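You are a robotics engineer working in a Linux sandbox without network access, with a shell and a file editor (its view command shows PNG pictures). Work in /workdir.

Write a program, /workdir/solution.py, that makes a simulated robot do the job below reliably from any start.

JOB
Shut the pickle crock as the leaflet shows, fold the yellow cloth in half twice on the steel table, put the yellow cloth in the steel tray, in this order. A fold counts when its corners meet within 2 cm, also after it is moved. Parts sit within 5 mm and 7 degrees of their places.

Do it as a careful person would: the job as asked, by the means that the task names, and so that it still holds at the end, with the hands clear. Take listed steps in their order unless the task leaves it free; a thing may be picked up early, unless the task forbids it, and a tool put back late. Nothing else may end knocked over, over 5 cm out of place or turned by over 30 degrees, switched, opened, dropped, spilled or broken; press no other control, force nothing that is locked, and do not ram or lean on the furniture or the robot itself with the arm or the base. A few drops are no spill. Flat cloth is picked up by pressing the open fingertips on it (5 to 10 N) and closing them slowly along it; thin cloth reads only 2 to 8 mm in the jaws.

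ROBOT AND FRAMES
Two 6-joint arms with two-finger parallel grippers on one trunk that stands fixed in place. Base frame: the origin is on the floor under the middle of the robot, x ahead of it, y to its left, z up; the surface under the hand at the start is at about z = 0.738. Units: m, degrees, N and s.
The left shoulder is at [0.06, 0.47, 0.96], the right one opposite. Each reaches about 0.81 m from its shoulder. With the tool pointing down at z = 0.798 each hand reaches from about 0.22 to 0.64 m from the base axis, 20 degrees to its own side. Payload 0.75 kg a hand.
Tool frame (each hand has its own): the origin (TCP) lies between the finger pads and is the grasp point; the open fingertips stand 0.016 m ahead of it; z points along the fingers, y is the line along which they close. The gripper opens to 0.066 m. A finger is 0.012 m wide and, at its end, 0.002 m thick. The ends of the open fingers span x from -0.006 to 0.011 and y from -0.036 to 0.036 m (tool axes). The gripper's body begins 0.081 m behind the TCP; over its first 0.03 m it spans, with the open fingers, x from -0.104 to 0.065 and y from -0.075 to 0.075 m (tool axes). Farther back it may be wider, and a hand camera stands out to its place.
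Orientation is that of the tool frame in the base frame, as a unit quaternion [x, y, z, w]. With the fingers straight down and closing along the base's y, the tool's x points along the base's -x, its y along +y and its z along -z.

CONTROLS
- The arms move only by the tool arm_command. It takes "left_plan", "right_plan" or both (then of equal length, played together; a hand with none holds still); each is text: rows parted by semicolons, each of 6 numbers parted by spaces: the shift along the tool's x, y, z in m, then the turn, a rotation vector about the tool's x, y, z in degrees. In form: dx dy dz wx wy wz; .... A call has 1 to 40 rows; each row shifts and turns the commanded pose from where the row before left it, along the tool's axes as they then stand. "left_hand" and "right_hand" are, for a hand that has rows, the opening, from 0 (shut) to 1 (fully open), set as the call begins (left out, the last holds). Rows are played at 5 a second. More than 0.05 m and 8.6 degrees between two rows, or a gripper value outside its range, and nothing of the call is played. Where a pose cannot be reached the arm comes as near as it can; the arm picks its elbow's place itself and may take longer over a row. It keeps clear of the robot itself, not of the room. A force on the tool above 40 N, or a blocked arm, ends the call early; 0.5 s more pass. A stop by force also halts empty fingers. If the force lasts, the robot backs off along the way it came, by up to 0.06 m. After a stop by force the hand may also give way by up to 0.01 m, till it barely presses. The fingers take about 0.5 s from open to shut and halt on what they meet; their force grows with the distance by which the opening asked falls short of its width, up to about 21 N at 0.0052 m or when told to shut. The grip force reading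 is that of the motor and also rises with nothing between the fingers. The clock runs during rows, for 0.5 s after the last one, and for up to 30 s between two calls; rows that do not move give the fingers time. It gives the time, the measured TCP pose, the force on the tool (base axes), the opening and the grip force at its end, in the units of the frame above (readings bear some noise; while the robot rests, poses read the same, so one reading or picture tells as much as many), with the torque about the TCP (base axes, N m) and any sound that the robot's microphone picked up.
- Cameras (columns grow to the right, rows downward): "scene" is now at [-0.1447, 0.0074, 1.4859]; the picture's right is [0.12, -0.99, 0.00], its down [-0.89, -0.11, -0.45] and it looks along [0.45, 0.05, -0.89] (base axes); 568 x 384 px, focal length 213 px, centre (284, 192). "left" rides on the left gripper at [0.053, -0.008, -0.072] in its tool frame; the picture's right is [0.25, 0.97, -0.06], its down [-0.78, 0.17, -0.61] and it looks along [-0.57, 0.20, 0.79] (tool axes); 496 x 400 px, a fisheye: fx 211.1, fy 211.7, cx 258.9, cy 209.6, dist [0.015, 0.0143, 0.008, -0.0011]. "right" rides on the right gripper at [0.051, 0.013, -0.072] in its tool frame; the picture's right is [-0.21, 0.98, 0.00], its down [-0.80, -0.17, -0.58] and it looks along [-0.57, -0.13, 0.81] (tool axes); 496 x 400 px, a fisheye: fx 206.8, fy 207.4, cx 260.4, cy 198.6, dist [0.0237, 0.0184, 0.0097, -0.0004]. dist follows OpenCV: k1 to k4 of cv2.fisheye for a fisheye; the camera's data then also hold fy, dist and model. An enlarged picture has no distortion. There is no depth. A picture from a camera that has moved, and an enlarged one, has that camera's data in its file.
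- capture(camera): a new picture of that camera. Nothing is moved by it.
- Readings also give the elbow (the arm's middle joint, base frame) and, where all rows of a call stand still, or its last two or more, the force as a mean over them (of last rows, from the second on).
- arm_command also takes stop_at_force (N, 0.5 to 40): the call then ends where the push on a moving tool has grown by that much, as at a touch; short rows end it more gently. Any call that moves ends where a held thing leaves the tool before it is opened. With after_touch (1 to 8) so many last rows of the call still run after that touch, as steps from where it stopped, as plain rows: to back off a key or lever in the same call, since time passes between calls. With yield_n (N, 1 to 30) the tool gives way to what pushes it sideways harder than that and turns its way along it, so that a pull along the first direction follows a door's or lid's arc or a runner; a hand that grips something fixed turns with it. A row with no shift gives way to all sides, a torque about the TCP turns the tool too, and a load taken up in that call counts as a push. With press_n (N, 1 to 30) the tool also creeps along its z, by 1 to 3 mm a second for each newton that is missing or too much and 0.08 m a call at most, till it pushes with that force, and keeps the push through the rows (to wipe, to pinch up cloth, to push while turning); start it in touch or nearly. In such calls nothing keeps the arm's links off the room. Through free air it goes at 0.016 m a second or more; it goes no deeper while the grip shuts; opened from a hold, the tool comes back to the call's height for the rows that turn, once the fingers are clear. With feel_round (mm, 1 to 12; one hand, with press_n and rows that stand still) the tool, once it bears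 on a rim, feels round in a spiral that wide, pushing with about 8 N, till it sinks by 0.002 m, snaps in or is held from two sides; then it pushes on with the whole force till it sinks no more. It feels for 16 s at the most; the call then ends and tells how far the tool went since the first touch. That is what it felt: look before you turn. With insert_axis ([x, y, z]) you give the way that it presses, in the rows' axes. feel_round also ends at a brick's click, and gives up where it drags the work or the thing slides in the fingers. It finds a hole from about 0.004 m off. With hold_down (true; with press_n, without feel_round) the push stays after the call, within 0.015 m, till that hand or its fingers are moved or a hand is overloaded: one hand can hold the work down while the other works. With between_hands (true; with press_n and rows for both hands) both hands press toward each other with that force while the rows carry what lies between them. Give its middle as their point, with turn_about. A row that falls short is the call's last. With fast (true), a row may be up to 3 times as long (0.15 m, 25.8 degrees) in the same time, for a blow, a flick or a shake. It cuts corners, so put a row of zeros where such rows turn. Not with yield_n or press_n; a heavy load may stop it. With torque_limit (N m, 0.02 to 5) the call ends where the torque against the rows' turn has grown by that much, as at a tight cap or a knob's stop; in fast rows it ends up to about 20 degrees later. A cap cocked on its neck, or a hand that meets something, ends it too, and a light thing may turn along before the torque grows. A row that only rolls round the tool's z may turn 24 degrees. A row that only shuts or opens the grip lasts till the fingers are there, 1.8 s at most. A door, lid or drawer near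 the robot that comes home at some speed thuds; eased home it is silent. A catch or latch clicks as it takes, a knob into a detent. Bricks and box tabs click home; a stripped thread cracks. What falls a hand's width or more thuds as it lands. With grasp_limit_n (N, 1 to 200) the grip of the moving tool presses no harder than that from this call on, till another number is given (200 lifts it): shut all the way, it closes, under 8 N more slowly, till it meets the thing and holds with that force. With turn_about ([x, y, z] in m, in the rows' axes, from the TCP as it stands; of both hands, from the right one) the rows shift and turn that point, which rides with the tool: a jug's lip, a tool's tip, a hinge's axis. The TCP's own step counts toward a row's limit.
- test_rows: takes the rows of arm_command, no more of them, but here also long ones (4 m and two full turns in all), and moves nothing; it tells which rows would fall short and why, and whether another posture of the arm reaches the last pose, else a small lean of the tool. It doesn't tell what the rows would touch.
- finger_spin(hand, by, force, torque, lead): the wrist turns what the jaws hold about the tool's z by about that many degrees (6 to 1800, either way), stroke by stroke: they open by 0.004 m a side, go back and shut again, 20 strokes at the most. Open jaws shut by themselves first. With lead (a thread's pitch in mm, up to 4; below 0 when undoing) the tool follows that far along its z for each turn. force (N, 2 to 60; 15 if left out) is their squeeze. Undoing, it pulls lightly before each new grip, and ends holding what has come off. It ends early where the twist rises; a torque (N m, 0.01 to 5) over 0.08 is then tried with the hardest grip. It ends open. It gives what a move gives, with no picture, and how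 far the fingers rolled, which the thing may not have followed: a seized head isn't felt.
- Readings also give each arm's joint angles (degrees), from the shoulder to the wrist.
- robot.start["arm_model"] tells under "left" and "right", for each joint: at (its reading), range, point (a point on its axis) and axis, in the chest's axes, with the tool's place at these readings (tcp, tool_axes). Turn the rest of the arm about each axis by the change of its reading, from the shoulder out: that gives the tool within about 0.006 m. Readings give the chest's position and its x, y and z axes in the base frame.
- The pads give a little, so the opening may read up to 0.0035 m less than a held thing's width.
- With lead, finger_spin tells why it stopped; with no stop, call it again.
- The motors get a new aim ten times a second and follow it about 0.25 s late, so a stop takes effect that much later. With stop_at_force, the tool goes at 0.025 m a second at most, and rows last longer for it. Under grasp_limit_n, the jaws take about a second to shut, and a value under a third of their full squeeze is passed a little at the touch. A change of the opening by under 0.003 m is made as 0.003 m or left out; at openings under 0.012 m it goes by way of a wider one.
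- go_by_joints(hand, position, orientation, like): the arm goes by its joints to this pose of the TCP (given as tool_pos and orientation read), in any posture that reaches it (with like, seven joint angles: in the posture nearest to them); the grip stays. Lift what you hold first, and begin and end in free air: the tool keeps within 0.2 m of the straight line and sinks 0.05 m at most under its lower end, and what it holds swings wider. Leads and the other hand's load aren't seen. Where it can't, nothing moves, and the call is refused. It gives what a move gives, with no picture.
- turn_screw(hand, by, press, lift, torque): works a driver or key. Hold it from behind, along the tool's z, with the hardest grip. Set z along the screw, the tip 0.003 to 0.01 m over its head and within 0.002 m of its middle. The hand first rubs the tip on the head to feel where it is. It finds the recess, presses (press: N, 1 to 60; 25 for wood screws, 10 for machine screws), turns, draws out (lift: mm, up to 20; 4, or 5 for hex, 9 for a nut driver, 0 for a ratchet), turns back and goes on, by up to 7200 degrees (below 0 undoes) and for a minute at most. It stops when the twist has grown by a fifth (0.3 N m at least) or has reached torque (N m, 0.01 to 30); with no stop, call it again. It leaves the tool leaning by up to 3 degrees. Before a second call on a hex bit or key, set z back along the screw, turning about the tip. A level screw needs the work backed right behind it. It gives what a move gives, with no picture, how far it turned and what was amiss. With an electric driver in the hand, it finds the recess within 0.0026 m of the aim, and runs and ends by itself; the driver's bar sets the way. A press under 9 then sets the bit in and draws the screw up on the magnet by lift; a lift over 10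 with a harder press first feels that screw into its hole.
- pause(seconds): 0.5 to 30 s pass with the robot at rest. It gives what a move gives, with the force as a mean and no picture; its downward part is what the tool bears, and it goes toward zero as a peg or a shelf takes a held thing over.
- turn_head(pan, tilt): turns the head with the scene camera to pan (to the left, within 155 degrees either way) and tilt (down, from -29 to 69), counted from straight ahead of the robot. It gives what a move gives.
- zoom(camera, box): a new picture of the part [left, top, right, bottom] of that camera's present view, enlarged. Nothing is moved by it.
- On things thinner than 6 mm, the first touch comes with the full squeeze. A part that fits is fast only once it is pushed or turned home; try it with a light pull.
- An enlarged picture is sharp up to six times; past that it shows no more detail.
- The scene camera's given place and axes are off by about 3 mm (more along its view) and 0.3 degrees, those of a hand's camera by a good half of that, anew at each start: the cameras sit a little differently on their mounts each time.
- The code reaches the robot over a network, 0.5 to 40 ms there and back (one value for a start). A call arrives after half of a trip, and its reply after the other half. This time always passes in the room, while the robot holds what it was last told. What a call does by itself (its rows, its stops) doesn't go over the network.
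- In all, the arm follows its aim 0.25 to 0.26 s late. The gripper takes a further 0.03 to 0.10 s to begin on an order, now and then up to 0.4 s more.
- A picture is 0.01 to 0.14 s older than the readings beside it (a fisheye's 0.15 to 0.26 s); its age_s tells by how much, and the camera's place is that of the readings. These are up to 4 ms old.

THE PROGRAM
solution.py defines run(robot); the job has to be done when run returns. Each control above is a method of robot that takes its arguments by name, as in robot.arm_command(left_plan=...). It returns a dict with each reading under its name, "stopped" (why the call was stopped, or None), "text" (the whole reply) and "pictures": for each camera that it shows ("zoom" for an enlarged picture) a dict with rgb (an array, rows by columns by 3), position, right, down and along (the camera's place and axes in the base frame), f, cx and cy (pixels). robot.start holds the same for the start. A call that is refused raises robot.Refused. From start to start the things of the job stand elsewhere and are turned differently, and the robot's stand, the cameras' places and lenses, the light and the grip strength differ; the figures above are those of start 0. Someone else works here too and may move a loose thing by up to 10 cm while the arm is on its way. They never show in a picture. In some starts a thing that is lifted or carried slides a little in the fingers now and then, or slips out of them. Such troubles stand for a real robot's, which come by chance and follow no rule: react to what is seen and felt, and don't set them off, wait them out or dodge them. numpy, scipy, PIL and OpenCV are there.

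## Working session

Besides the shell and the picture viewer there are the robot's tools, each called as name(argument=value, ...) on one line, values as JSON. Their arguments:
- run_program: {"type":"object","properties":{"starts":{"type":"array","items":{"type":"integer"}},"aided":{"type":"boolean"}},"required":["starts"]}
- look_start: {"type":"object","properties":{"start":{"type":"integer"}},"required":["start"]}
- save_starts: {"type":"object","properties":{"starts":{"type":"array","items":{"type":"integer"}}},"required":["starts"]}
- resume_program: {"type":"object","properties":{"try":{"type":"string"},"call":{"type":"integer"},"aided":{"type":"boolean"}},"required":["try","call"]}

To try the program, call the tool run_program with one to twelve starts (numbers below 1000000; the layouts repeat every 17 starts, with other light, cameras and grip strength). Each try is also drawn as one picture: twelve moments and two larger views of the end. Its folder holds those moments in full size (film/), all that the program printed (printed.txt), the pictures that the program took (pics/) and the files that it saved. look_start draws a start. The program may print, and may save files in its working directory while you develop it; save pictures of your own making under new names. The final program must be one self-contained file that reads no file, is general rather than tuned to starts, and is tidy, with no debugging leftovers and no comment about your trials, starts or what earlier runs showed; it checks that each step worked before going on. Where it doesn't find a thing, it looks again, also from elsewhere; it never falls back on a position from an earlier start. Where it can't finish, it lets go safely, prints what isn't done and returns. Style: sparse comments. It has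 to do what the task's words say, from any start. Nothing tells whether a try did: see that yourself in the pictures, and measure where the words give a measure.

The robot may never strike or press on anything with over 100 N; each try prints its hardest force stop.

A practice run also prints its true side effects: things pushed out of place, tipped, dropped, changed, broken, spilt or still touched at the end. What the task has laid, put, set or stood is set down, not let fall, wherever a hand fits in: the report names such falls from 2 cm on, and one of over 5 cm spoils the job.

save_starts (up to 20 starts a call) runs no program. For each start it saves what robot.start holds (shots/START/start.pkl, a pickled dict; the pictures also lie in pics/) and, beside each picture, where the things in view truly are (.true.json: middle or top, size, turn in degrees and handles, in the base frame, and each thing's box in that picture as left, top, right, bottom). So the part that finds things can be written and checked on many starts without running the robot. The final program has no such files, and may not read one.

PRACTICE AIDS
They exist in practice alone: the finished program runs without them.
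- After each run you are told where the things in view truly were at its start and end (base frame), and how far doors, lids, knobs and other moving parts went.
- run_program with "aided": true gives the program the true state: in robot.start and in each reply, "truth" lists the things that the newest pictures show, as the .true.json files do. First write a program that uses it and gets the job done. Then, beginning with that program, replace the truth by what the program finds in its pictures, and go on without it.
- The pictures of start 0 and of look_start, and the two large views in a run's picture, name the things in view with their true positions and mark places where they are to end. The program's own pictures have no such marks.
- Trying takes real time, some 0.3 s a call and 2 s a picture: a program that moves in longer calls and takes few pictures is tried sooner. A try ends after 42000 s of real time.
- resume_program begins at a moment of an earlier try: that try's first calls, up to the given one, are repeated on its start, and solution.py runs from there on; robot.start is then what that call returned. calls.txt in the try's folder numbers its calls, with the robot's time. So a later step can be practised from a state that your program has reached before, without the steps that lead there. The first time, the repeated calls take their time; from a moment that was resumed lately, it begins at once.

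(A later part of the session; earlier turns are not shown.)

View /workdir/v/a.png

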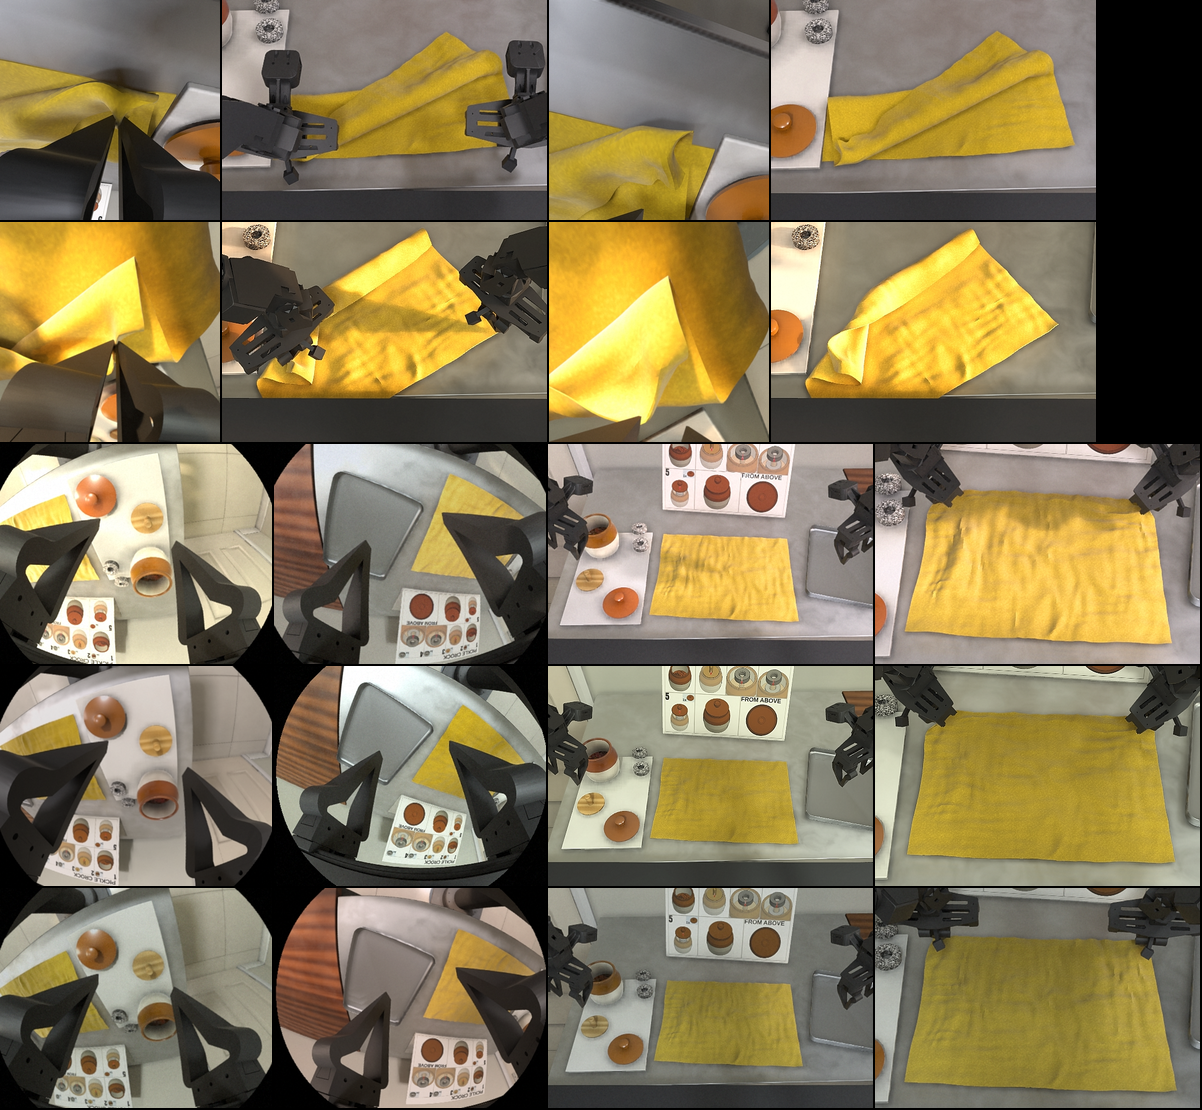

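```bash
cd /workdir; ls; ls dev; cat dev/mk; cat dev/m_motion.py
```

```text
__pycache__
dev
pics
runs
shots
solution.py
start0
v
a1.py
a10.py
a11.py
a12.py
a13.py
a14.py
a15.py
a16.py
a2.py
a3.py
a4.py
a5.py
a6.py
a7.py
a8.py
a9.py
base.py
cal.pkl
dd
env.py
ids.py
kin.py
last.py
lg.py
m_motion.py
m_scene.py
m_vision.py
mk
mont.py
o1.txt
o2.txt
old
rec.py
show.py
survey.py
t1.py
t10.py
t11.py
t12.py
t2.py
t3.py
t4.py
t5.py
t6.py
t7.py
t8.py
t9.py
x.py
cd /workdir/dev; cat m_motion.py m_vision.py m_scene.py rec.py ids.py x.py $1 > ../solution.py; python -m py_compile ../solution.py
"""Shuts the pickle crock, folds the yellow cloth twice and lays it in the steel tray."""
from dataclasses import dataclass
from functools import cached_property
from itertools import product

import cv2
import numpy as np
from scipy import ndimage as ndi
from scipy.optimize import least_squares
from scipy.spatial.transform import Rotation as Rot

UP = np.array([0.0, 0.0, 1.0])
DOWN = Rot.from_quat([0, 1, 0, 0])
HANDS = ("left", "right")

# Arm and gripper (m)
UPPER_ARM, FOREARM, HAND_LENGTH = 0.30588, 0.3, 0.19975
TIP = 0.016
FULL_OPENING = 0.066


class Setback(Exception):
    """A step did not work out."""


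# ---------------------------------------------------------------- geometry

def length(v):
    return np.linalg.norm(v, axis=-1)


def unit(v):
    return v / np.maximum(length(v), 1e-12)[..., None]


def level(v):
    return v * np.array([1.0, 1.0, 0.0])


def at_height(p, z):
    return np.array([p[0], p[1], z])


def heading(v):
    return np.arctan2(v[1], v[0])


def direction(angle):
    return np.array([np.cos(angle), np.sin(angle), 0.0])


def wrap(angle, period=2 * np.pi):
    return (angle + period / 2) % period - period / 2


def attitude(yaw, lean=0.0):
    """Fingers down, closing across the heading `yaw`, their tips swung along it by `lean`."""
    return Rot.from_euler("ZY", [yaw, -lean]) * DOWN


def grid(centre, yaw, half_x, half_y, cell):
    a, b = np.meshgrid(np.arange(-half_x, half_x, cell), np.arange(-half_y, half_y, cell), indexing="ij")
    return centre + a[..., None] * direction(yaw) + b[..., None] * direction(yaw + np.pi / 2)


def box_corners(centre, yaw, size):
    return np.array([centre + direction(yaw) * size[0] * a / 2 + direction(yaw + np.pi / 2) * size[1] * b / 2
                     for a, b in ((-1, -1), (1, -1), (1, 1), (-1, 1))])


# ---------------------------------------------------------------- motion

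class Arm:
    """One arm. `pos` and `rot` are its calibrated pose; `reading` and `aim` are in the motors' terms."""

    def __init__(self, name, start):
        self.name = name
        self.side = 1 if name == "left" else -1
        self.shoulder = np.add(start["chest position"], start["arm_model"][name]["point"][1])
        self.errors = np.zeros(17)
        self.lead = np.zeros(3)
        self.read(start)
        self.aim = self.reading

    def read(self, reply):
        self.reading = np.array(reply[self.name + "_tool_pos"], float), Rot.from_quat(reply[self.name + "_orientation"])
        self.pos, self.rot = self.corrected(*self.reading)
        self.push = reply.get(self.name + "_mean force", reply[self.name + "_wrist_force"])[2]
        self.width = reply[self.name + "_gripper_width"]

    def links(self, pos, rot):
        wrist = pos - HAND_LENGTH * rot.apply(UP)
        out = wrist - self.shoulder
        span = min(length(out), UPPER_ARM + FOREARM - 1e-6)
        slope = np.arccos(unit(out)[2]) - np.arccos((UPPER_ARM ** 2 + span ** 2 - FOREARM ** 2) / (2 * UPPER_ARM * span))
        return self.shoulder + UPPER_ARM * (np.sin(slope) * unit(level(out)) + np.cos(slope) * UP), wrist

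    def error_basis(self, pos, rot):
        """How joint offsets, sag, and shifts of tool and base move the tool: one twist a column."""
        elbow, wrist = self.links(pos, rot)
        axes = rot.as_matrix().T
        across, fore = unit(np.cross(UP, wrist - self.shoulder)), unit(wrist - elbow)
        hinges = [(UP, self.shoulder), (across, self.shoulder), (across, elbow), (fore, wrist),
                  (unit(np.cross(fore, axes[2])), wrist), *((axis, pos) for axis in axes)]
        turns = [np.r_[np.cross(axis, pos - point), axis] for axis, point in hinges]
        ahead = np.cross(across, UP)
        sags = [turns[1] * (unit(elbow - self.shoulder) @ ahead - 0.5), turns[2] * (fore @ ahead - 1),
                turns[4] * (axes[2] @ ahead)]
        return np.transpose(turns + sags + [np.r_[axis, 0, 0, 0] for axis in (*axes, *np.eye(3))])

    def likely_errors(self):
        """Maps unit normals to the arm's own errors, which mostly cancel at the fingertips."""
        spread = np.r_[0.025, 0.015, 0.02, 0.04, 0.035, 0.003, 0.003, 0.05, [0.005] * 3, [0.0015] * 3]
        shift = self.error_basis(np.array([0.42, 0.22 * self.side, 0.88]), attitude(-0.3 * self.side))[:3, :14] / 0.002
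        return np.linalg.cholesky(np.linalg.inv(np.diag(spread ** -2) + shift.T @ shift))

    def corrected(self, pos, rot):
        twist = self.error_basis(pos, rot) @ self.errors
        return pos + twist[:3], Rot.from_rotvec(twist[3:]) * rot

    def uncorrected(self, pos, rot):
        raw = pos, rot
        for _ in range(3):
            twist = self.error_basis(*raw) @ self.errors
            raw = pos - twist[:3], Rot.from_rotvec(-twist[3:]) * rot
        return raw

    def reaches(self, pos, rot, spare=0.012):
        pos, rot = self.uncorrected(pos, rot)
        pos = pos + spare * unit(level(pos - self.shoulder))
        elbow, wrist = self.links(pos, rot)
        return (length(wrist - self.shoulder) < UPPER_ARM + FOREARM and elbow[2] > self.shoulder[2] + 0.05
                and unit(wrist - elbow) @ rot.apply(UP) > -0.53)

    def bearing(self, pos):
        return heading(pos - self.shoulder)


class Body:
    """Moves the arms through poses given in the base frame."""

    RUN_UP = ((-0.008, 0.025), (-0.008, 0.025), (-0.003, 0.025), (0.0015, 0.02), (0.0015, 0.012), (0, 0.005), (0, 0))

    def __init__(self, robot):
        self.robot = robot
        self.arms = self.left, self.right = [Arm(name, robot.start) for name in HANDS]

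    def send(self, rows, still=False, **options):
        """Plays up to 40 commanded poses an arm."""
        for arm, poses in rows.items():
            steps = []
            for pos, rot in poses:
                back = arm.aim[1].inv()
                steps.append([*back.apply(pos - arm.aim[0]), *(back * rot).as_rotvec(degrees=True)])
                arm.aim = pos, rot
            options[arm.name + "_plan"] = ";".join(" ".join(f"{v:.6f}" for v in step) for step in steps)
        reply = self.robot.arm_command(**options)
        for arm in self.arms:
            arm.read(reply)
        short = [arm for arm in rows if f"{arm.name} hand out of reach" in reply["text"]]
        failed = reply["stopped"] or short and not still
        for arm in rows if failed else short:
            arm.aim, arm.lead = arm.reading, np.zeros(3)
        if failed:
            raise Setback(reply["stopped"] or "a pose is out of reach")

    def move(self, paths, speed=0.18, rest=0, opening=None, **options):
        """Takes each arm through its list of poses; the lists are equally long and run in step."""
        step = speed / 5
        turn = min(0.14, 5 * step)
        rows = {arm: [arm.aim] for arm in paths}
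        for goals in zip(*paths.values()):
            legs = []
            for arm, (pos, rot) in zip(paths, goals):
                (here, held), (pos, rot) = rows[arm][-1], arm.uncorrected(pos, rot)
                legs.append((arm, here, held, pos + arm.lead - here, (held.inv() * rot).as_rotvec()))
            count = int(np.ceil(max(max(length(d) / step, length(w) / turn, 1) for *_, d, w in legs)))
            for arm, here, held, d, w in legs:
                rows[arm] += [(here + d * k, held * Rot.from_rotvec(w * k)) for k in np.arange(1, count + 1) / count]
        rows = {arm: poses[1:] + poses[-1:] * rest for arm, poses in rows.items()}
        if opening is not None:
            options.update({arm.name + "_hand": opening / FULL_OPENING for arm in paths})
        for first in range(0, max(map(len, rows.values())), 40):
            self.send({arm: poses[first:first + 40] for arm, poses in rows.items()}, **options)

    def shift(self, offsets, speed=0.05, rest=0):
        count = int(np.ceil(max(max(length(d) for d in offsets.values()) * 5 / speed, 1)))
        shares = np.minimum(np.arange(1, count + rest + 1) / count, 1)
        self.send({arm: [(arm.aim[0] + d * k, arm.aim[1]) for k in shares] for arm, d in offsets.items()})

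    def grip(self, arms, opening, rows=3, force=200):
        self.send({arm: [arm.aim] * rows for arm in arms}, still=True, grasp_limit_n=force,
                  **{arm.name + "_hand": opening / FULL_OPENING for arm in arms})

    def settle(self, goals, within=0.0015, tries=5):
        """Comes down onto the goals by the same short run-up until the joints' friction is made up for."""
        for _ in range(tries):
            aside = {arm: direction(arm.bearing(pos) + np.pi / 2) for arm, (pos, _) in goals.items()}
            self.move({arm: [(pos + y * aside[arm] + z * UP, rot) for y, z in self.RUN_UP]
                       for arm, (pos, rot) in goals.items()}, speed=0.12, rest=2)
            misses = {arm: pos - arm.pos for arm, (pos, _) in goals.items()}
            goals = {arm: goal for arm, goal in goals.items() if length(misses[arm] * [1, 1, 0.2]) > within}
            if not goals:
                return
            for arm in goals:
                arm.lead = np.clip(arm.lead + 0.8 * misses[arm], -0.015, 0.015)
```

```bash
cd /workdir/dev; cat m_vision.py m_scene.py
```

```text
# ---------------------------------------------------------------- pictures

LEAST_STEP = {"light": 0.04, "line": 0.03, "warm": 0.07, "yellow": 0.1, "stone": 0.15}


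class View:
    """A picture, its camera, and the maps in which edges are sought."""

    def __init__(self, picture, distance=0.25):
        self.rgb = picture["rgb"]
        self.given = (np.array(picture["position"], float),
                      Rot.from_matrix(np.transpose([picture[k] for k in ("right", "down", "along")])))
        self.pos, self.axes = self.given[0], self.given[1].as_matrix()
        self.focal = np.array([picture["f"], picture.get("fy", picture["f"])])
        self.centre = np.array([picture["cx"], picture["cy"]]) - 0.5
        self.fisheye = picture.get("dist") if picture.get("model") == "fisheye" else None
        self.size = np.array(self.rgb.shape[1::-1])
        self.scale = picture["f"] / distance
        soft = cv2.GaussianBlur(self.rgb.astype(np.float32), (0, 0), 0.8)
        red, green, blue = np.moveaxis(soft, 2, 0)
        self.dark = (soft.max(2) < 0.27 * np.percentile(soft.max(2), 90)).astype(np.float32)
        self.light = np.log(soft.mean(2) + 15)
        self.warm = 2 * (red - blue) / (red + blue + 30)
        self.yellow = 2 * (np.minimum(red, green) - blue) / (green + blue + 30)
        self.ruddy = (red - green) / np.maximum(red - blue, 10)

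    @cached_property
    def stone(self):
        """About 1 where the picture is speckled, 0 on plain faces, steps and thin lines."""
        def disc(width):
            return cv2.getStructuringElement(cv2.MORPH_ELLIPSE, (2 * round(width * self.scale / 2) + 3,) * 2)

        grain = disc(0.0035)
        speckle = cv2.morphologyEx(self.light, cv2.MORPH_CLOSE, grain) - cv2.morphologyEx(self.light, cv2.MORPH_OPEN, grain)
        speckle = cv2.morphologyEx(cv2.morphologyEx(speckle, cv2.MORPH_CLOSE, grain), cv2.MORPH_OPEN, disc(0.007))
        return cv2.GaussianBlur(np.clip(speckle / 0.25 - 0.4, 0, 1), (0, 0), 1.0)

    def correct(self, about, twist):
        turn = Rot.from_rotvec(twist[3:])
        self.pos, self.axes = about + twist[:3] + turn.apply(self.given[0] - about), (turn * self.given[1]).as_matrix()

    def lens(self, angle):
        return angle * (1 + sum(k * angle ** (2 * i + 2) for i, k in enumerate(self.fisheye)))

    def pixel(self, points):
        q = (np.asarray(points) - self.pos) @ self.axes
        if self.fisheye is None:
            return q[..., :2] / np.maximum(q[..., 2:], 1e-4) * self.focal + self.centre
        angle = np.arctan2(length(q[..., :2]), q[..., 2])[..., None]
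        return unit(q[..., :2]) * self.lens(np.minimum(angle, 1.6)) * self.focal + self.centre

    def ray(self, pixels):
        m = (np.asarray(pixels, float) - self.centre) / self.focal
        return unit(np.concatenate([m, np.ones_like(m[..., :1])], -1)) @ self.axes.T

    def point(self, pixels, z):
        d = self.ray(pixels)
        return self.pos + d * (z - self.pos[2]) / np.minimum(d[..., 2:], -1e-3)

    def shows(self, pixels, margin=3):
        return np.all((pixels > margin) & (pixels < self.size - 1 - margin), axis=-1)


class Eyes:
    """Takes pictures of places given in the base frame."""

    def __init__(self, robot, body):
        self.robot = robot
        self.scene = View(robot.start["pictures"]["scene"])
        self.riding = {}
        for arm in body.arms:
            view = self.riding[arm] = View(robot.start["pictures"][arm.name])
            view.pos, view.axes = arm.rot.inv().apply(view.pos - arm.pos), arm.rot.inv().as_matrix() @ view.axes

    def capture(self, camera):
        return View(self.robot.capture(camera=camera)["pictures"][camera])

    def turn_head(self, pan, tilt):
        self.robot.turn_head(pan=pan, tilt=tilt)
        self.robot.pause(seconds=0.5)
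        self.scene = self.capture("scene")

    def zoom(self, point, half_width, arm=None):
        """An enlarged picture from the scene camera, or from that arm's."""
        camera = self.riding[arm] if arm else self.scene
        point = arm.rot.inv().apply(point - arm.pos) if arm else point
        distance = length(point - camera.pos) if arm else (point - camera.pos) @ camera.axes[:, 2]
        half = np.minimum(camera.focal * half_width / distance * [1, 1 if arm else 0.676], camera.size / 2)
        middle = np.clip(camera.pixel(point), half, camera.size - half)
        reply = self.robot.zoom(camera=arm.name if arm else "scene", box=[int(v) for v in (*middle - half, *middle + half)])
        view = View(reply["pictures"]["zoom"], distance)
        if arm:
            view.correct(arm.reading[0], arm.error_basis(*arm.reading) @ arm.errors)
        return view


def sample(image, pixels):
    return ndi.map_coordinates(image, [pixels[..., 1], pixels[..., 0]], order=1, mode="nearest")


def polygon_edge(corners, count=30):
    """Points and tangents along a polygon that runs counter-clockwise."""
    sides = np.roll(corners, -1, 0) - corners
    share = np.linspace(0.06, 0.94, count)[None, :, None]
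    return (corners[:, None] + share * sides[:, None]).reshape(-1, 3), np.repeat(unit(sides), count, 0)


def round_edge(view, foot, axis, profile, hole=False, count=60):
    """The outline of a turned shape, or of a bore, given as circles of (radius, height)."""
    angle = np.linspace(0, 2 * np.pi, count, endpoint=False)[:, None]
    first = unit(np.cross([0, 1, 0], axis))
    out = np.cos(angle) * first + np.sin(angle) * np.cross(axis, first)
    (radii, heights), eye, sign = np.transpose(profile), view.pos - foot, -1 if hole else 1
    best = (sign * (radii - (out @ eye)[:, None]) / (eye @ axis - heights)).argmax(1)
    return foot + radii[best, None] * out + heights[best, None] * axis, sign * np.cross(axis, out)


def edge_normals(view, points, tangents):
    at = view.pixel(points)
    along = unit(view.pixel(points + 1e-4 * tangents) - at)
    return at, along[..., ::-1] * [-1, 1]


def find_edges(view, points, tangents, kind, reach):
    """For each model point the strongest fall of a map across the edge: pixels, normals, validity."""
    at, normal = edge_normals(view, points, tangents)
    steps = np.arange(-reach - 1, reach + 2.0)
    line = at[:, None] + steps[None, :, None] * normal[:, None]
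    profile = sample(getattr(view, "light" if kind == "line" else kind), line)
    fall = profile[:, :-2] - profile[:, 2:]
    fall = abs(fall) if kind == "line" else fall
    best = fall.argmax(1)
    good = (best > 0) & (best < 2 * reach)
    best = np.clip(best, 1, 2 * reach - 1)
    a, b, c = (fall[np.arange(len(best)), best + k] for k in (-1, 0, 1))
    hit = at + (best - reach + np.clip(0.5 * (a - c) / (a - 2 * b + c - 1e-9), -1, 1))[:, None] * normal
    good &= (b > LEAST_STEP[kind]) & view.shows(hit) & (sample(view.dark, hit + 4 * normal) < 0.5)
    return hit, normal, good


def edge_misses(view, points, found):
    hit, normal, good = found
    return ((view.pixel(points) - hit) * normal).sum(1)[good]


def robust(miss, scale):
    return np.sign(miss) * np.sqrt(np.log1p((miss / scale) ** 2))


def fit_edges(views, model, guess, spread, reaches=(10, 6, 3, 3), start=None):
    """Fits model(x, view) -> [(points, tangents, map)]; returns x and the share of points that agree."""
    guess, spread = np.array(guess, float), np.array(spread, float)
    x = guess if start is None else start
    for reach in reaches:
        found = [[find_edges(v, *edge, reach) for edge in model(x, v)] for v in views]

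        def misses(x):
            return np.concatenate([edge_misses(v, edge[0], f) for v, fs in zip(views, found)
                                   for edge, f in zip(model(x, v), fs)])

        scaled = least_squares(lambda s: np.r_[robust(misses(guess + s * spread), reach / 4), s],
                               (x - guess) / spread, max_nfev=10).x
        x = guess + scaled * spread
    return x, np.sum(abs(misses(x)) < reach / 2) / sum(len(f[2]) for fs in found for f in fs)


def find_rectangle(view, centre, span, size, signed, avoid):
    """The best place and yaw for a level rectangle's outline near `centre`."""
    cell, best = 0.003, (-np.inf, None, None)
    half = np.round(np.array(size[:2]) / cell / 2).astype(int)
    light = ndi.grey_closing(view.light, 9) if signed else view.light
    for yaw in np.radians(np.arange(-45, 45.1, 1.5)):
        points = grid(centre, yaw, *span, cell)
        pixels = view.pixel(points)
        top = sample(light, pixels)
        plain = view.shows(pixels) & (sample(avoid, pixels) < 0.5)
        score = 0
        for axis in (0, 1):
            slope = np.gradient(top, axis=axis) * plain
            for side in (-1, 1):
                edge = np.clip(-side * slope, -0.03, 0.03) if signed else np.minimum(abs(slope), 0.08)
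                edge = ndi.uniform_filter1d(edge, int(1.8 * half[1 - axis]), 1 - axis, mode="constant")
                edge = ndi.shift(edge, -side * half[axis] * np.eye(2)[axis], order=0)
                score = score + np.sqrt(np.maximum(ndi.maximum_filter1d(edge, 3, axis) + 0.3 * edge, 0))
        at = np.unravel_index(score.argmax(), score.shape)
        if score[at] > best[0]:
            best = (score[at], points[at], yaw)
    return best[1:]


# ---------------------------------------------------------------- the table

BOARD = (0.33, 0.21, 0.008)
TRAY = (0.275, 0.21, 0.022)
WORK_AREA = np.array([0.5, 0.0, 0.74])
HEAD_POSES = ((0, 52), (10, 47), (-10, 58))
CALIBRATION_POSES = (((0.35, 0.19, 1.02), -0.6, 0.0), ((0.34, 0.14, 0.93), -0.7, 0.0), ((0.47, 0.17, 0.92), -1.0, 0.4),
                     ((0.53, 0.21, 0.94), -1.6, 0.0), ((0.34, 0.33, 0.95), -0.5, 0.0))


class Bench:
    """The robot at the table. Places are in the frame of the scene camera, to which both hands are calibrated."""

    def __init__(self, robot):
        self.body = Body(robot)
        self.eyes = Eyes(robot, self.body)

    def park(self, arms=None):
        """Takes the hands up and out of the scene camera's view."""
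        self.body.move({arm: [(at_height(arm.pos - 0.03 * unit(level(arm.pos - arm.shoulder)), max(arm.pos[2], 0.92)), arm.rot),
                              (np.array([0.32, 0.58 * arm.side, 1.03]), DOWN)] for arm in arms or self.body.arms},
                       speed=0.22, rest=1)

    def survey(self):
        for pan, tilt in HEAD_POSES:
            try:
                self.park()
                self.eyes.turn_head(pan, tilt)
                wide = self.eyes.zoom(WORK_AREA, 0.68)
                self.learn_colours(wide)
                self.find_board(wide)
                self.calibrate([(*polygon_edge(box_corners(self.board, self.board_yaw, BOARD)), "light"),
                                self.cloth_edge(self.eyes.zoom(self.cloth_rim(wide).mean(0), 0.3))])
                return
            except Setback as setback:
                trouble = setback
        raise trouble

    def learn_colours(self, wide):
        pixels = wide.pixel(grid(WORK_AREA, 0, 0.25, 0.5, 0.01))
        self.bare_warm, self.bare_yellow = (np.percentile(sample(image, pixels), 33) for image in (wide.warm, wide.yellow))

    def coloured(self, view):
        return ndi.maximum_filter((view.warm > self.bare_warm + 0.3).astype(np.float32), 5)

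    def find_board(self, wide):
        """The work board's size in the picture gives the table's height."""
        centre, yaw = find_rectangle(wide, WORK_AREA + BOARD[2] * UP, (0.45, 0.7), BOARD, True, self.coloured(wide))
        x, share = fit_edges([self.eyes.zoom(centre - [0.015, 0, 0], 0.29)],
                             lambda x, view: [(*polygon_edge(box_corners(x[:3], x[3], BOARD)), "light")],
                             [*centre, yaw], [0.02, 0.02, 0.01, 0.1])
        self.board, self.board_yaw, self.table = x[:3], x[3], x[2] - BOARD[2]
        if share < 0.4 or abs(self.table - WORK_AREA[2]) > 0.025:
            raise Setback("the work board is not in sight")

    def find_tray(self):
        rim = self.table + TRAY[2]
        wide = self.eyes.zoom(WORK_AREA, 0.68)
        centre, yaw = find_rectangle(wide, np.array([0.5, -np.sign(self.board[1]) * 0.3, rim]), (0.4, 0.4), TRAY, False,
                                     self.coloured(wide))
        x, share = fit_edges([self.eyes.zoom(centre, 0.23)],
                             lambda x, view: [(*polygon_edge(box_corners(at_height(x, rim), x[2], TRAY)), "line")],
                             [*centre[:2], yaw], [0.03, 0.03, 0.1], (6, 4, 4))
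        if share < 0.3:
            raise Setback("the steel tray is not in sight")
        return at_height(x, self.table), x[2]

    def cloth_mask(self, view):
        alike = (view.yellow > self.bare_yellow + 0.27) & (view.ruddy < 0.47) & (view.dark < 0.5)
        labels, count = ndi.label(ndi.binary_opening(alike, iterations=2))
        if not count:
            raise Setback("no yellow cloth is in sight")
        core = labels == 1 + np.bincount(labels.ravel(), (0.47 - view.ruddy).ravel())[1:].argmax()
        return ndi.binary_fill_holes(ndi.binary_dilation(core, iterations=3, mask=alike))

    def cloth_rim(self, view, height=0.002):
        contours = cv2.findContours(self.cloth_mask(view).astype(np.uint8), cv2.RETR_EXTERNAL, cv2.CHAIN_APPROX_NONE)[0]
        return view.point(max(contours, key=len)[:, 0], self.table + height)

    def cloth_edge(self, view):
        points = ndi.gaussian_filter1d(self.cloth_rim(view), 1.5, axis=0, mode="wrap")
        tangents = unit(np.roll(points, -3, 0) - np.roll(points, 3, 0))
        hit, _, good = find_edges(view, points, tangents, "yellow", 3)
        return view.point(hit, points[0, 2])[good][::10], tangents[good][::10], "yellow"

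    def calibrate(self, edges):
        """Finds each arm's errors from how its camera sees edges that the scene camera has placed."""
        arms, views = self.body.arms, []
        for pos, yaw, lean in CALIBRATION_POSES:
            self.body.move({arm: [(np.multiply(pos, [1, arm.side, 1]), attitude(yaw * arm.side, lean))] for arm in arms},
                           speed=0.22, rest=2, opening=FULL_OPENING)
            for arm in arms:
                view = self.eyes.capture(arm.name)
                view.arm, view.tool, view.basis = arm, arm.reading[0], arm.error_basis(*arm.reading)
                views.append(view)

        # The unknowns: fourteen for each arm, three for the scene camera's shift.
        mixing = {arm: np.zeros((17, 31)) for arm in arms}
        for k, arm in enumerate(arms):
            mixing[arm][:14, 14 * k:14 * k + 14] = arm.likely_errors()
            mixing[arm][14:, 28:] = 0.007 * np.eye(3)

        def model(x, view):
            view.correct(view.tool, view.basis @ mixing[view.arm] @ x)
            return edges

        def contrast(view, twist):
            view.correct(view.tool, twist)
            total = 0
            for points, tangents, kind in edges:
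                at, normal = edge_normals(view, points, tangents)
                fall = sample(getattr(view, kind), at - 5 * normal) - sample(getattr(view, kind), at + 5 * normal)
                total += np.clip(fall, 0, 0.3)[(sample(view.dark, at + 5 * normal) < 0.5) & view.shows(at)].sum()
            return total

        x = np.zeros(31)
        twists = [np.r_[0, 0, 0, turn] for turn in product(np.radians(np.arange(-6, 6.1, 1.5)), repeat=3)]
        for first, second in zip(views[:2], views[2:4]):
            twist = max(twists, key=lambda t: contrast(first, t) + contrast(second, t))
            x[:28] += np.linalg.pinv(first.basis @ mixing[first.arm][:, :28]) @ twist
        for count, reaches in ((4, (12, 8, 5)), (len(views), (12, 8, 5, 3))):
            x, share = fit_edges(views[:count], model, np.zeros(31), np.ones(31), reaches, start=x)
        dbg('calib', round(share, 2), x[28:] * 7, round(length(x), 1))
        if share < 0.25:
            raise Setback("the cameras do not agree on the table")
        for arm in arms:
            arm.errors = mixing[arm] @ x
            arm.pos, arm.rot = arm.corrected(*arm.reading)
```

```bash
cd /workdir/dev; cat rec.py ids.py x.py t11.py t12.py dd last.py show.py env.py lg.py | cut -c1-220
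```

```text
np.set_printoptions(precision=1,suppress=True,linewidth=220)
class _Rec:
    def __init__(s, robot):
        s._r = robot; s.start = robot.start; s.Refused = robot.Refused; s.n = 0; s.T = {}; _G['r'] = s
        s.f = open('log.pkl', 'wb'); s._dump('start', {}, robot.start)
    def _dump(s, name, kw, r):
        import pickle
        q = dict(r); q['pictures'] = {c: {k: v for k, v in p.items() if k != 'rgb'} for c, p in r.get('pictures', {}).items()}
        pickle.dump((s.n, name, kw, q), s.f); s.f.flush(); s.last = r
        for t in r.get('truth') or []: s.T[t['name']] = t
    def __getattr__(s, name):
        def call(**kw):
            r = getattr(s._r, name)(**kw)
            s.n += 1; s._dump(name, kw, r)
            if r.get('stopped') or 'out of reach' in r.get('text', ''): dbg('STOP', r.get('stopped') or [l for l in r['text'].split('\n') if 'reach' in l])
            return r
        return call
_G = {}
_DBG = open('dbg.txt', 'w')
def dbg(*a):
    print(_G['r'].n, *a, file=_DBG, flush=True)

_IDS={(212.6, 211.1): 0, (218.8, 213.1): 1, (237.4, 204.5): 2, (285.2, 228.5): 3, (249.6, 200.6): 4, (219.1, 212.1): 5, (224.1, 206.2): 6, (217.5, 202.3): 7, (244.3, 221.4): 8, (272.9, 214.4): 9, (219.2, 219.7): 10, (247
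def _sid(robot):
    p=robot.start["pictures"]; return _IDS.get((p["scene"]["f"],p["left"]["f"]),0)

class X:
    def __init__(s,robot):
        s.sid=_sid(robot);s.var=s.sid//17;s.r=_Rec(robot);s.B=Bench(s.r);s.b=s.B.body;s.B.survey();s.z=s.B.table
        s.off=s.B.board-s.r.T['crock work board']['centre']-[0,0,.004]
    def corners(s): return np.array(s.r.T['yellow cloth']['own_corners'])+s.off
    def snap(s,tag,arms=()):
        for a in arms: s.B.eyes.zoom(a.pos+a.rot.apply(UP)*TIP,.06,a)
        s.B.eyes.zoom(s.corners().mean(0)+[0,0,.02],.26)
        dbg(tag,*((s.corners()-s.z*UP)*1000).astype(int),np.array([a.width*1000 for a in s.b.arms]))
    def st(s,tag,G): dbg(tag,*[f'{a.name[0]} {(a.pos-G[a][0])*1000} F {a.push} w {a.width*1000:.1f}' for a in G])
    def tool(s,tip,R): return tip-R.apply([.007,0,TIP]),R
    def pinch(s,G,op,force=9.5,grip=6):
        b=s.b
        b.move({a:[(p+.06*UP,R)] for a,(p,R) in G.items()},opening=op)
        b.settle({a:(p+.014*UP,R) for a,(p,R) in G.items()},.002,3);pass
        free={a:a.push for a in G}
        for i in range(12):
            D={}
            for a in G:
                f=a.push-free[a]
                if f<1: D[a]=-.004*UP
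                elif f<force-1: D[a]=-(force-f)/1000*(UP+.5*direction(a.bearing(a.pos)))
            if not D: break
            b.shift(D,.02,rest=2)
        s.F=[round(a.push-free[a],1) for a in G]
        b.grip(G,0,10,grip);b.grip(G,0,2)
def fold1(x,cfg,look=True):
    b=x.b;l,r=b.arms;x.B.eyes.zoom(WORK_AREA,.5)
    C=x.corners();u=unit(level(C[3]+C[2]-C[0]-C[1]));v=np.cross(UP,u);y0=heading(u)
    far={l:C[3],r:C[2]};(ix,iy),op,ya,yb,(ex,ey),hrel,lean=cfg
    def pose(a,p,t): return x.tool(p,attitude(y0+a.side*np.radians(ya+(yb-ya)*t),np.radians(22+(lean-22)*t)))
    S={a:at_height(far[a]-ix*u-a.side*iy*v,x.z) for a in b.arms}
    x.pinch({a:pose(a,S[a],0) for a in S},op)
    if look: x.snap('shut')
    b.move({a:[pose(a,S[a]-d*u+h*UP-a.side*v*(ey-iy),d/.27) for d,h in((0,.04),(.05,.11),(.13,.125))] for a in S},speed=.1,rest=2);x.B.eyes.zoom(WORK_AREA,.5)
    C=x.corners();near={l:C[0],r:C[1]}
    E={a:at_height(near[a]+ex*u-a.side*ey*v,x.z) for a in S}
    b.move({a:[pose(a,E[a]+d*u+h*UP,1-d/.27) for d,h in((.06,.09),(.015,.045),(0,hrel))] for a in S},speed=.1,rest=2)
    if look: x.snap('placed',[l])
    b.grip(b.arms,.025)
    b.move({a:[pose(a,E[a]+.07*UP,1)] for a in S},speed=.08,rest=2)
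    if look: x.B.eyes.zoom(E[l],.06,l)
    x.B.park();x.snap('end');C=x.corners();dbg('MISS',(C[3]-C[0])*1000,(C[2]-C[1])*1000)
def fold1(x,cfg,look=True):
    b=x.b;l,r=b.arms;x.B.eyes.zoom(WORK_AREA,.5)
    C=x.corners();u=unit(level(C[3]+C[2]-C[0]-C[1]));v=np.cross(UP,u);y0=heading(u)
    far={l:C[3],r:C[2]};(ix,iy),op,ya,yb,(ex,ey),hrel,lean=cfg
    def pose(a,p,t): return x.tool(p,attitude(y0+a.side*np.radians(ya+(yb-ya)*t),np.radians(22+(lean-22)*t)))
    S={a:at_height(far[a]-ix*u-a.side*iy*v,x.z) for a in b.arms}
    x.pinch({a:pose(a,S[a],0) for a in S},op)
    if look: x.snap('shut')
    b.move({a:[pose(a,S[a]-d*u+h*UP-a.side*v*(ey-iy),d/.27) for d,h in((0,.04),(.05,.11),(.13,.125))] for a in S},speed=.1,rest=2);x.B.eyes.zoom(WORK_AREA,.5)
    C=x.corners();near={l:C[0],r:C[1]}
    E={a:at_height(near[a]+ex*u-a.side*ey*v,x.z) for a in S}
    b.move({a:[pose(a,E[a]+d*u+h*UP,1-d/.27) for d,h in((.06,.09),(.015,.045),(0,hrel))] for a in S},speed=.1,rest=2)
    if look: x.snap('placed',[l])
    b.grip(b.arms,.025)
    b.move({a:[pose(a,E[a]+.07*UP,1)] for a in S},speed=.08,rest=2)
    if look: x.B.eyes.zoom(E[l],.06,l)
    x.B.park();x.snap('end');C=x.corners();dbg('MISS',(C[3]-C[0])*1000,(C[2]-C[1])*1000)
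def run(robot):
    x=X(robot)
    fold1(x,[((.006,.02),.03,0,0,(.005,.035),.015,25),((.021,.021),.03,-45,45,(.02,.033),.01,10),((.021,.021),.03,-45,-45,(.02,.033),.01,22),((.017,.017),.02,-45,45,(.015,.025),.01,22),((.008,.018),.024,0,90,(.012,.03),.
r=$(printf %03d $1); shift; for s in "$@"; do echo "== $s"; cat /workdir/runs/${r}_*start$s/dbg.txt | sed 's/np.float64//g' | grep -v ${EX:-calib}; done
import sys
from lg import *; from mont import mont
# last.py cols height run starts(comma) indices(comma, negative from the end)
F=[]
for s in sys.argv[4].split(','):
    P=sorted(glob.glob(rundir(sys.argv[3]+'_start'+s)+'/pics/*.png'),key=lambda p:int(p.split('/')[-1].split('_')[0]))
    F+=[P[int(i)] for i in sys.argv[5].split(',')]
H=int(sys.argv[2]);c=int(sys.argv[1]);I=[Image.open(f).convert('RGB') for f in F];I=[i.resize((i.width*H//i.height,H),Image.LANCZOS) for i in I]
rows=[I[k:k+c] for k in range(0,len(I),c)];W=Image.new('RGB',(max(sum(i.width+2 for i in r) for r in rows),(H+2)*len(rows)))
for y,r in enumerate(rows):
    x=0
    for i in r: W.paste(i,(x,y*(H+2)));x+=i.width+2
W.save('/workdir/v/a.png')
import sys
from lg import *; from mont import mont
# show.py cols scale run:n,n,n run:n..  (n may be a-b)
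F=[]
for a in sys.argv[3:]:
    r,ns=a.split(':');L=load(r)
    for n in ns.split(','):
        lo,hi=(n.split('-')*2)[:2]
        F+=[next(iter(L[k][2]['pictures'].values()))['file'] for k in range(int(lo),int(hi)+1) if k in L and L[k][2]['pictures']]
mont(F,'/workdir/v/a.png',int(sys.argv[1]),float(sys.argv[2]))
import sys,os,time
from lg import *; from mont import mont; from survey import things
np.set_printoptions(precision=1,suppress=True,linewidth=200)
for _f in os.environ.get('MODS','m_motion m_vision m_scene').split():
    if os.path.exists(f'/workdir/dev/{_f}.py'): exec(compile(open(f'/workdir/dev/{_f}.py').read(),f'/workdir/dev/{_f}.py','exec'))
S10=[1,2,6,9,10,12,13,14,16,17,21,22]
def show(V,sets,scale=1):
    im=cv2.resize(V.rgb,None,fx=scale,fy=scale)
    for U,col in sets:
        for u in np.reshape(U,(-1,2)):
            if np.all(abs(u)<5000): cv2.circle(im,tuple((((u+.5)*scale-.5)*16).astype(int)),12,col,-1,cv2.LINE_AA,4)
    return im
def gray(a,lo,hi): return np.repeat((np.clip((a-lo)/(hi-lo),0,1)*255).astype(np.uint8)[...,None],3,2)
def dbg(*a): print(*a)
class Replay:
    """answers calls from a log, in order"""
    Refused=KeyError
    def __init__(s,r):
        s.L=load(r);s.n=0;s.start=dict(s.L[0][2]);s.start['pictures']={c:dict(p,rgb=np.array(Image.open(rundir(r)+f'/pics/000_{c}.png').convert('RGB'))) for c,p in s.start['pictures'].items()}
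    def __getattr__(s,name):
        def call(**kw):
            s.n+=1;nm,k,q=s.L[s.n];assert nm==name,(s.n,nm,name)
            return dict(q,pictures={c:pic(s.L,s.n) for c in q['pictures']})
        return call

if os.path.exists('/workdir/v/a.png'): os.remove('/workdir/v/a.png')
import pickle,glob,json,numpy as np
from PIL import Image
def rundir(r):
    r=str(r)
    if '_' in r: a,b=r.split('_'); return sorted(glob.glob(f'/workdir/runs/{int(a):03d}_*{b}'),key=len)[0]
    return sorted(glob.glob(f'/workdir/runs/{int(r):03d}_*'))[0]
def load(r):
    L={};f=open(rundir(r)+'/log.pkl','rb')
    files=sorted(glob.glob(rundir(r)+'/pics/*.png'),key=lambda p:int(p.split('/')[-1].split('_')[0]))
    files=[p for p in files if not p.split('/')[-1].startswith('000')]
    while 1:
        try: n,name,kw,q=pickle.load(f)
        except EOFError: return L
        if n>0 and name!='note':
            for c,p in q['pictures'].items():
                p['file']=files.pop(0) if files else None
        L[n]=(name,kw,q)
def pic(L,n):
    p=dict(next(iter(L[n][2]['pictures'].values())))
    p['rgb']=np.array(Image.open(p['file']).convert('RGB'));return p
```

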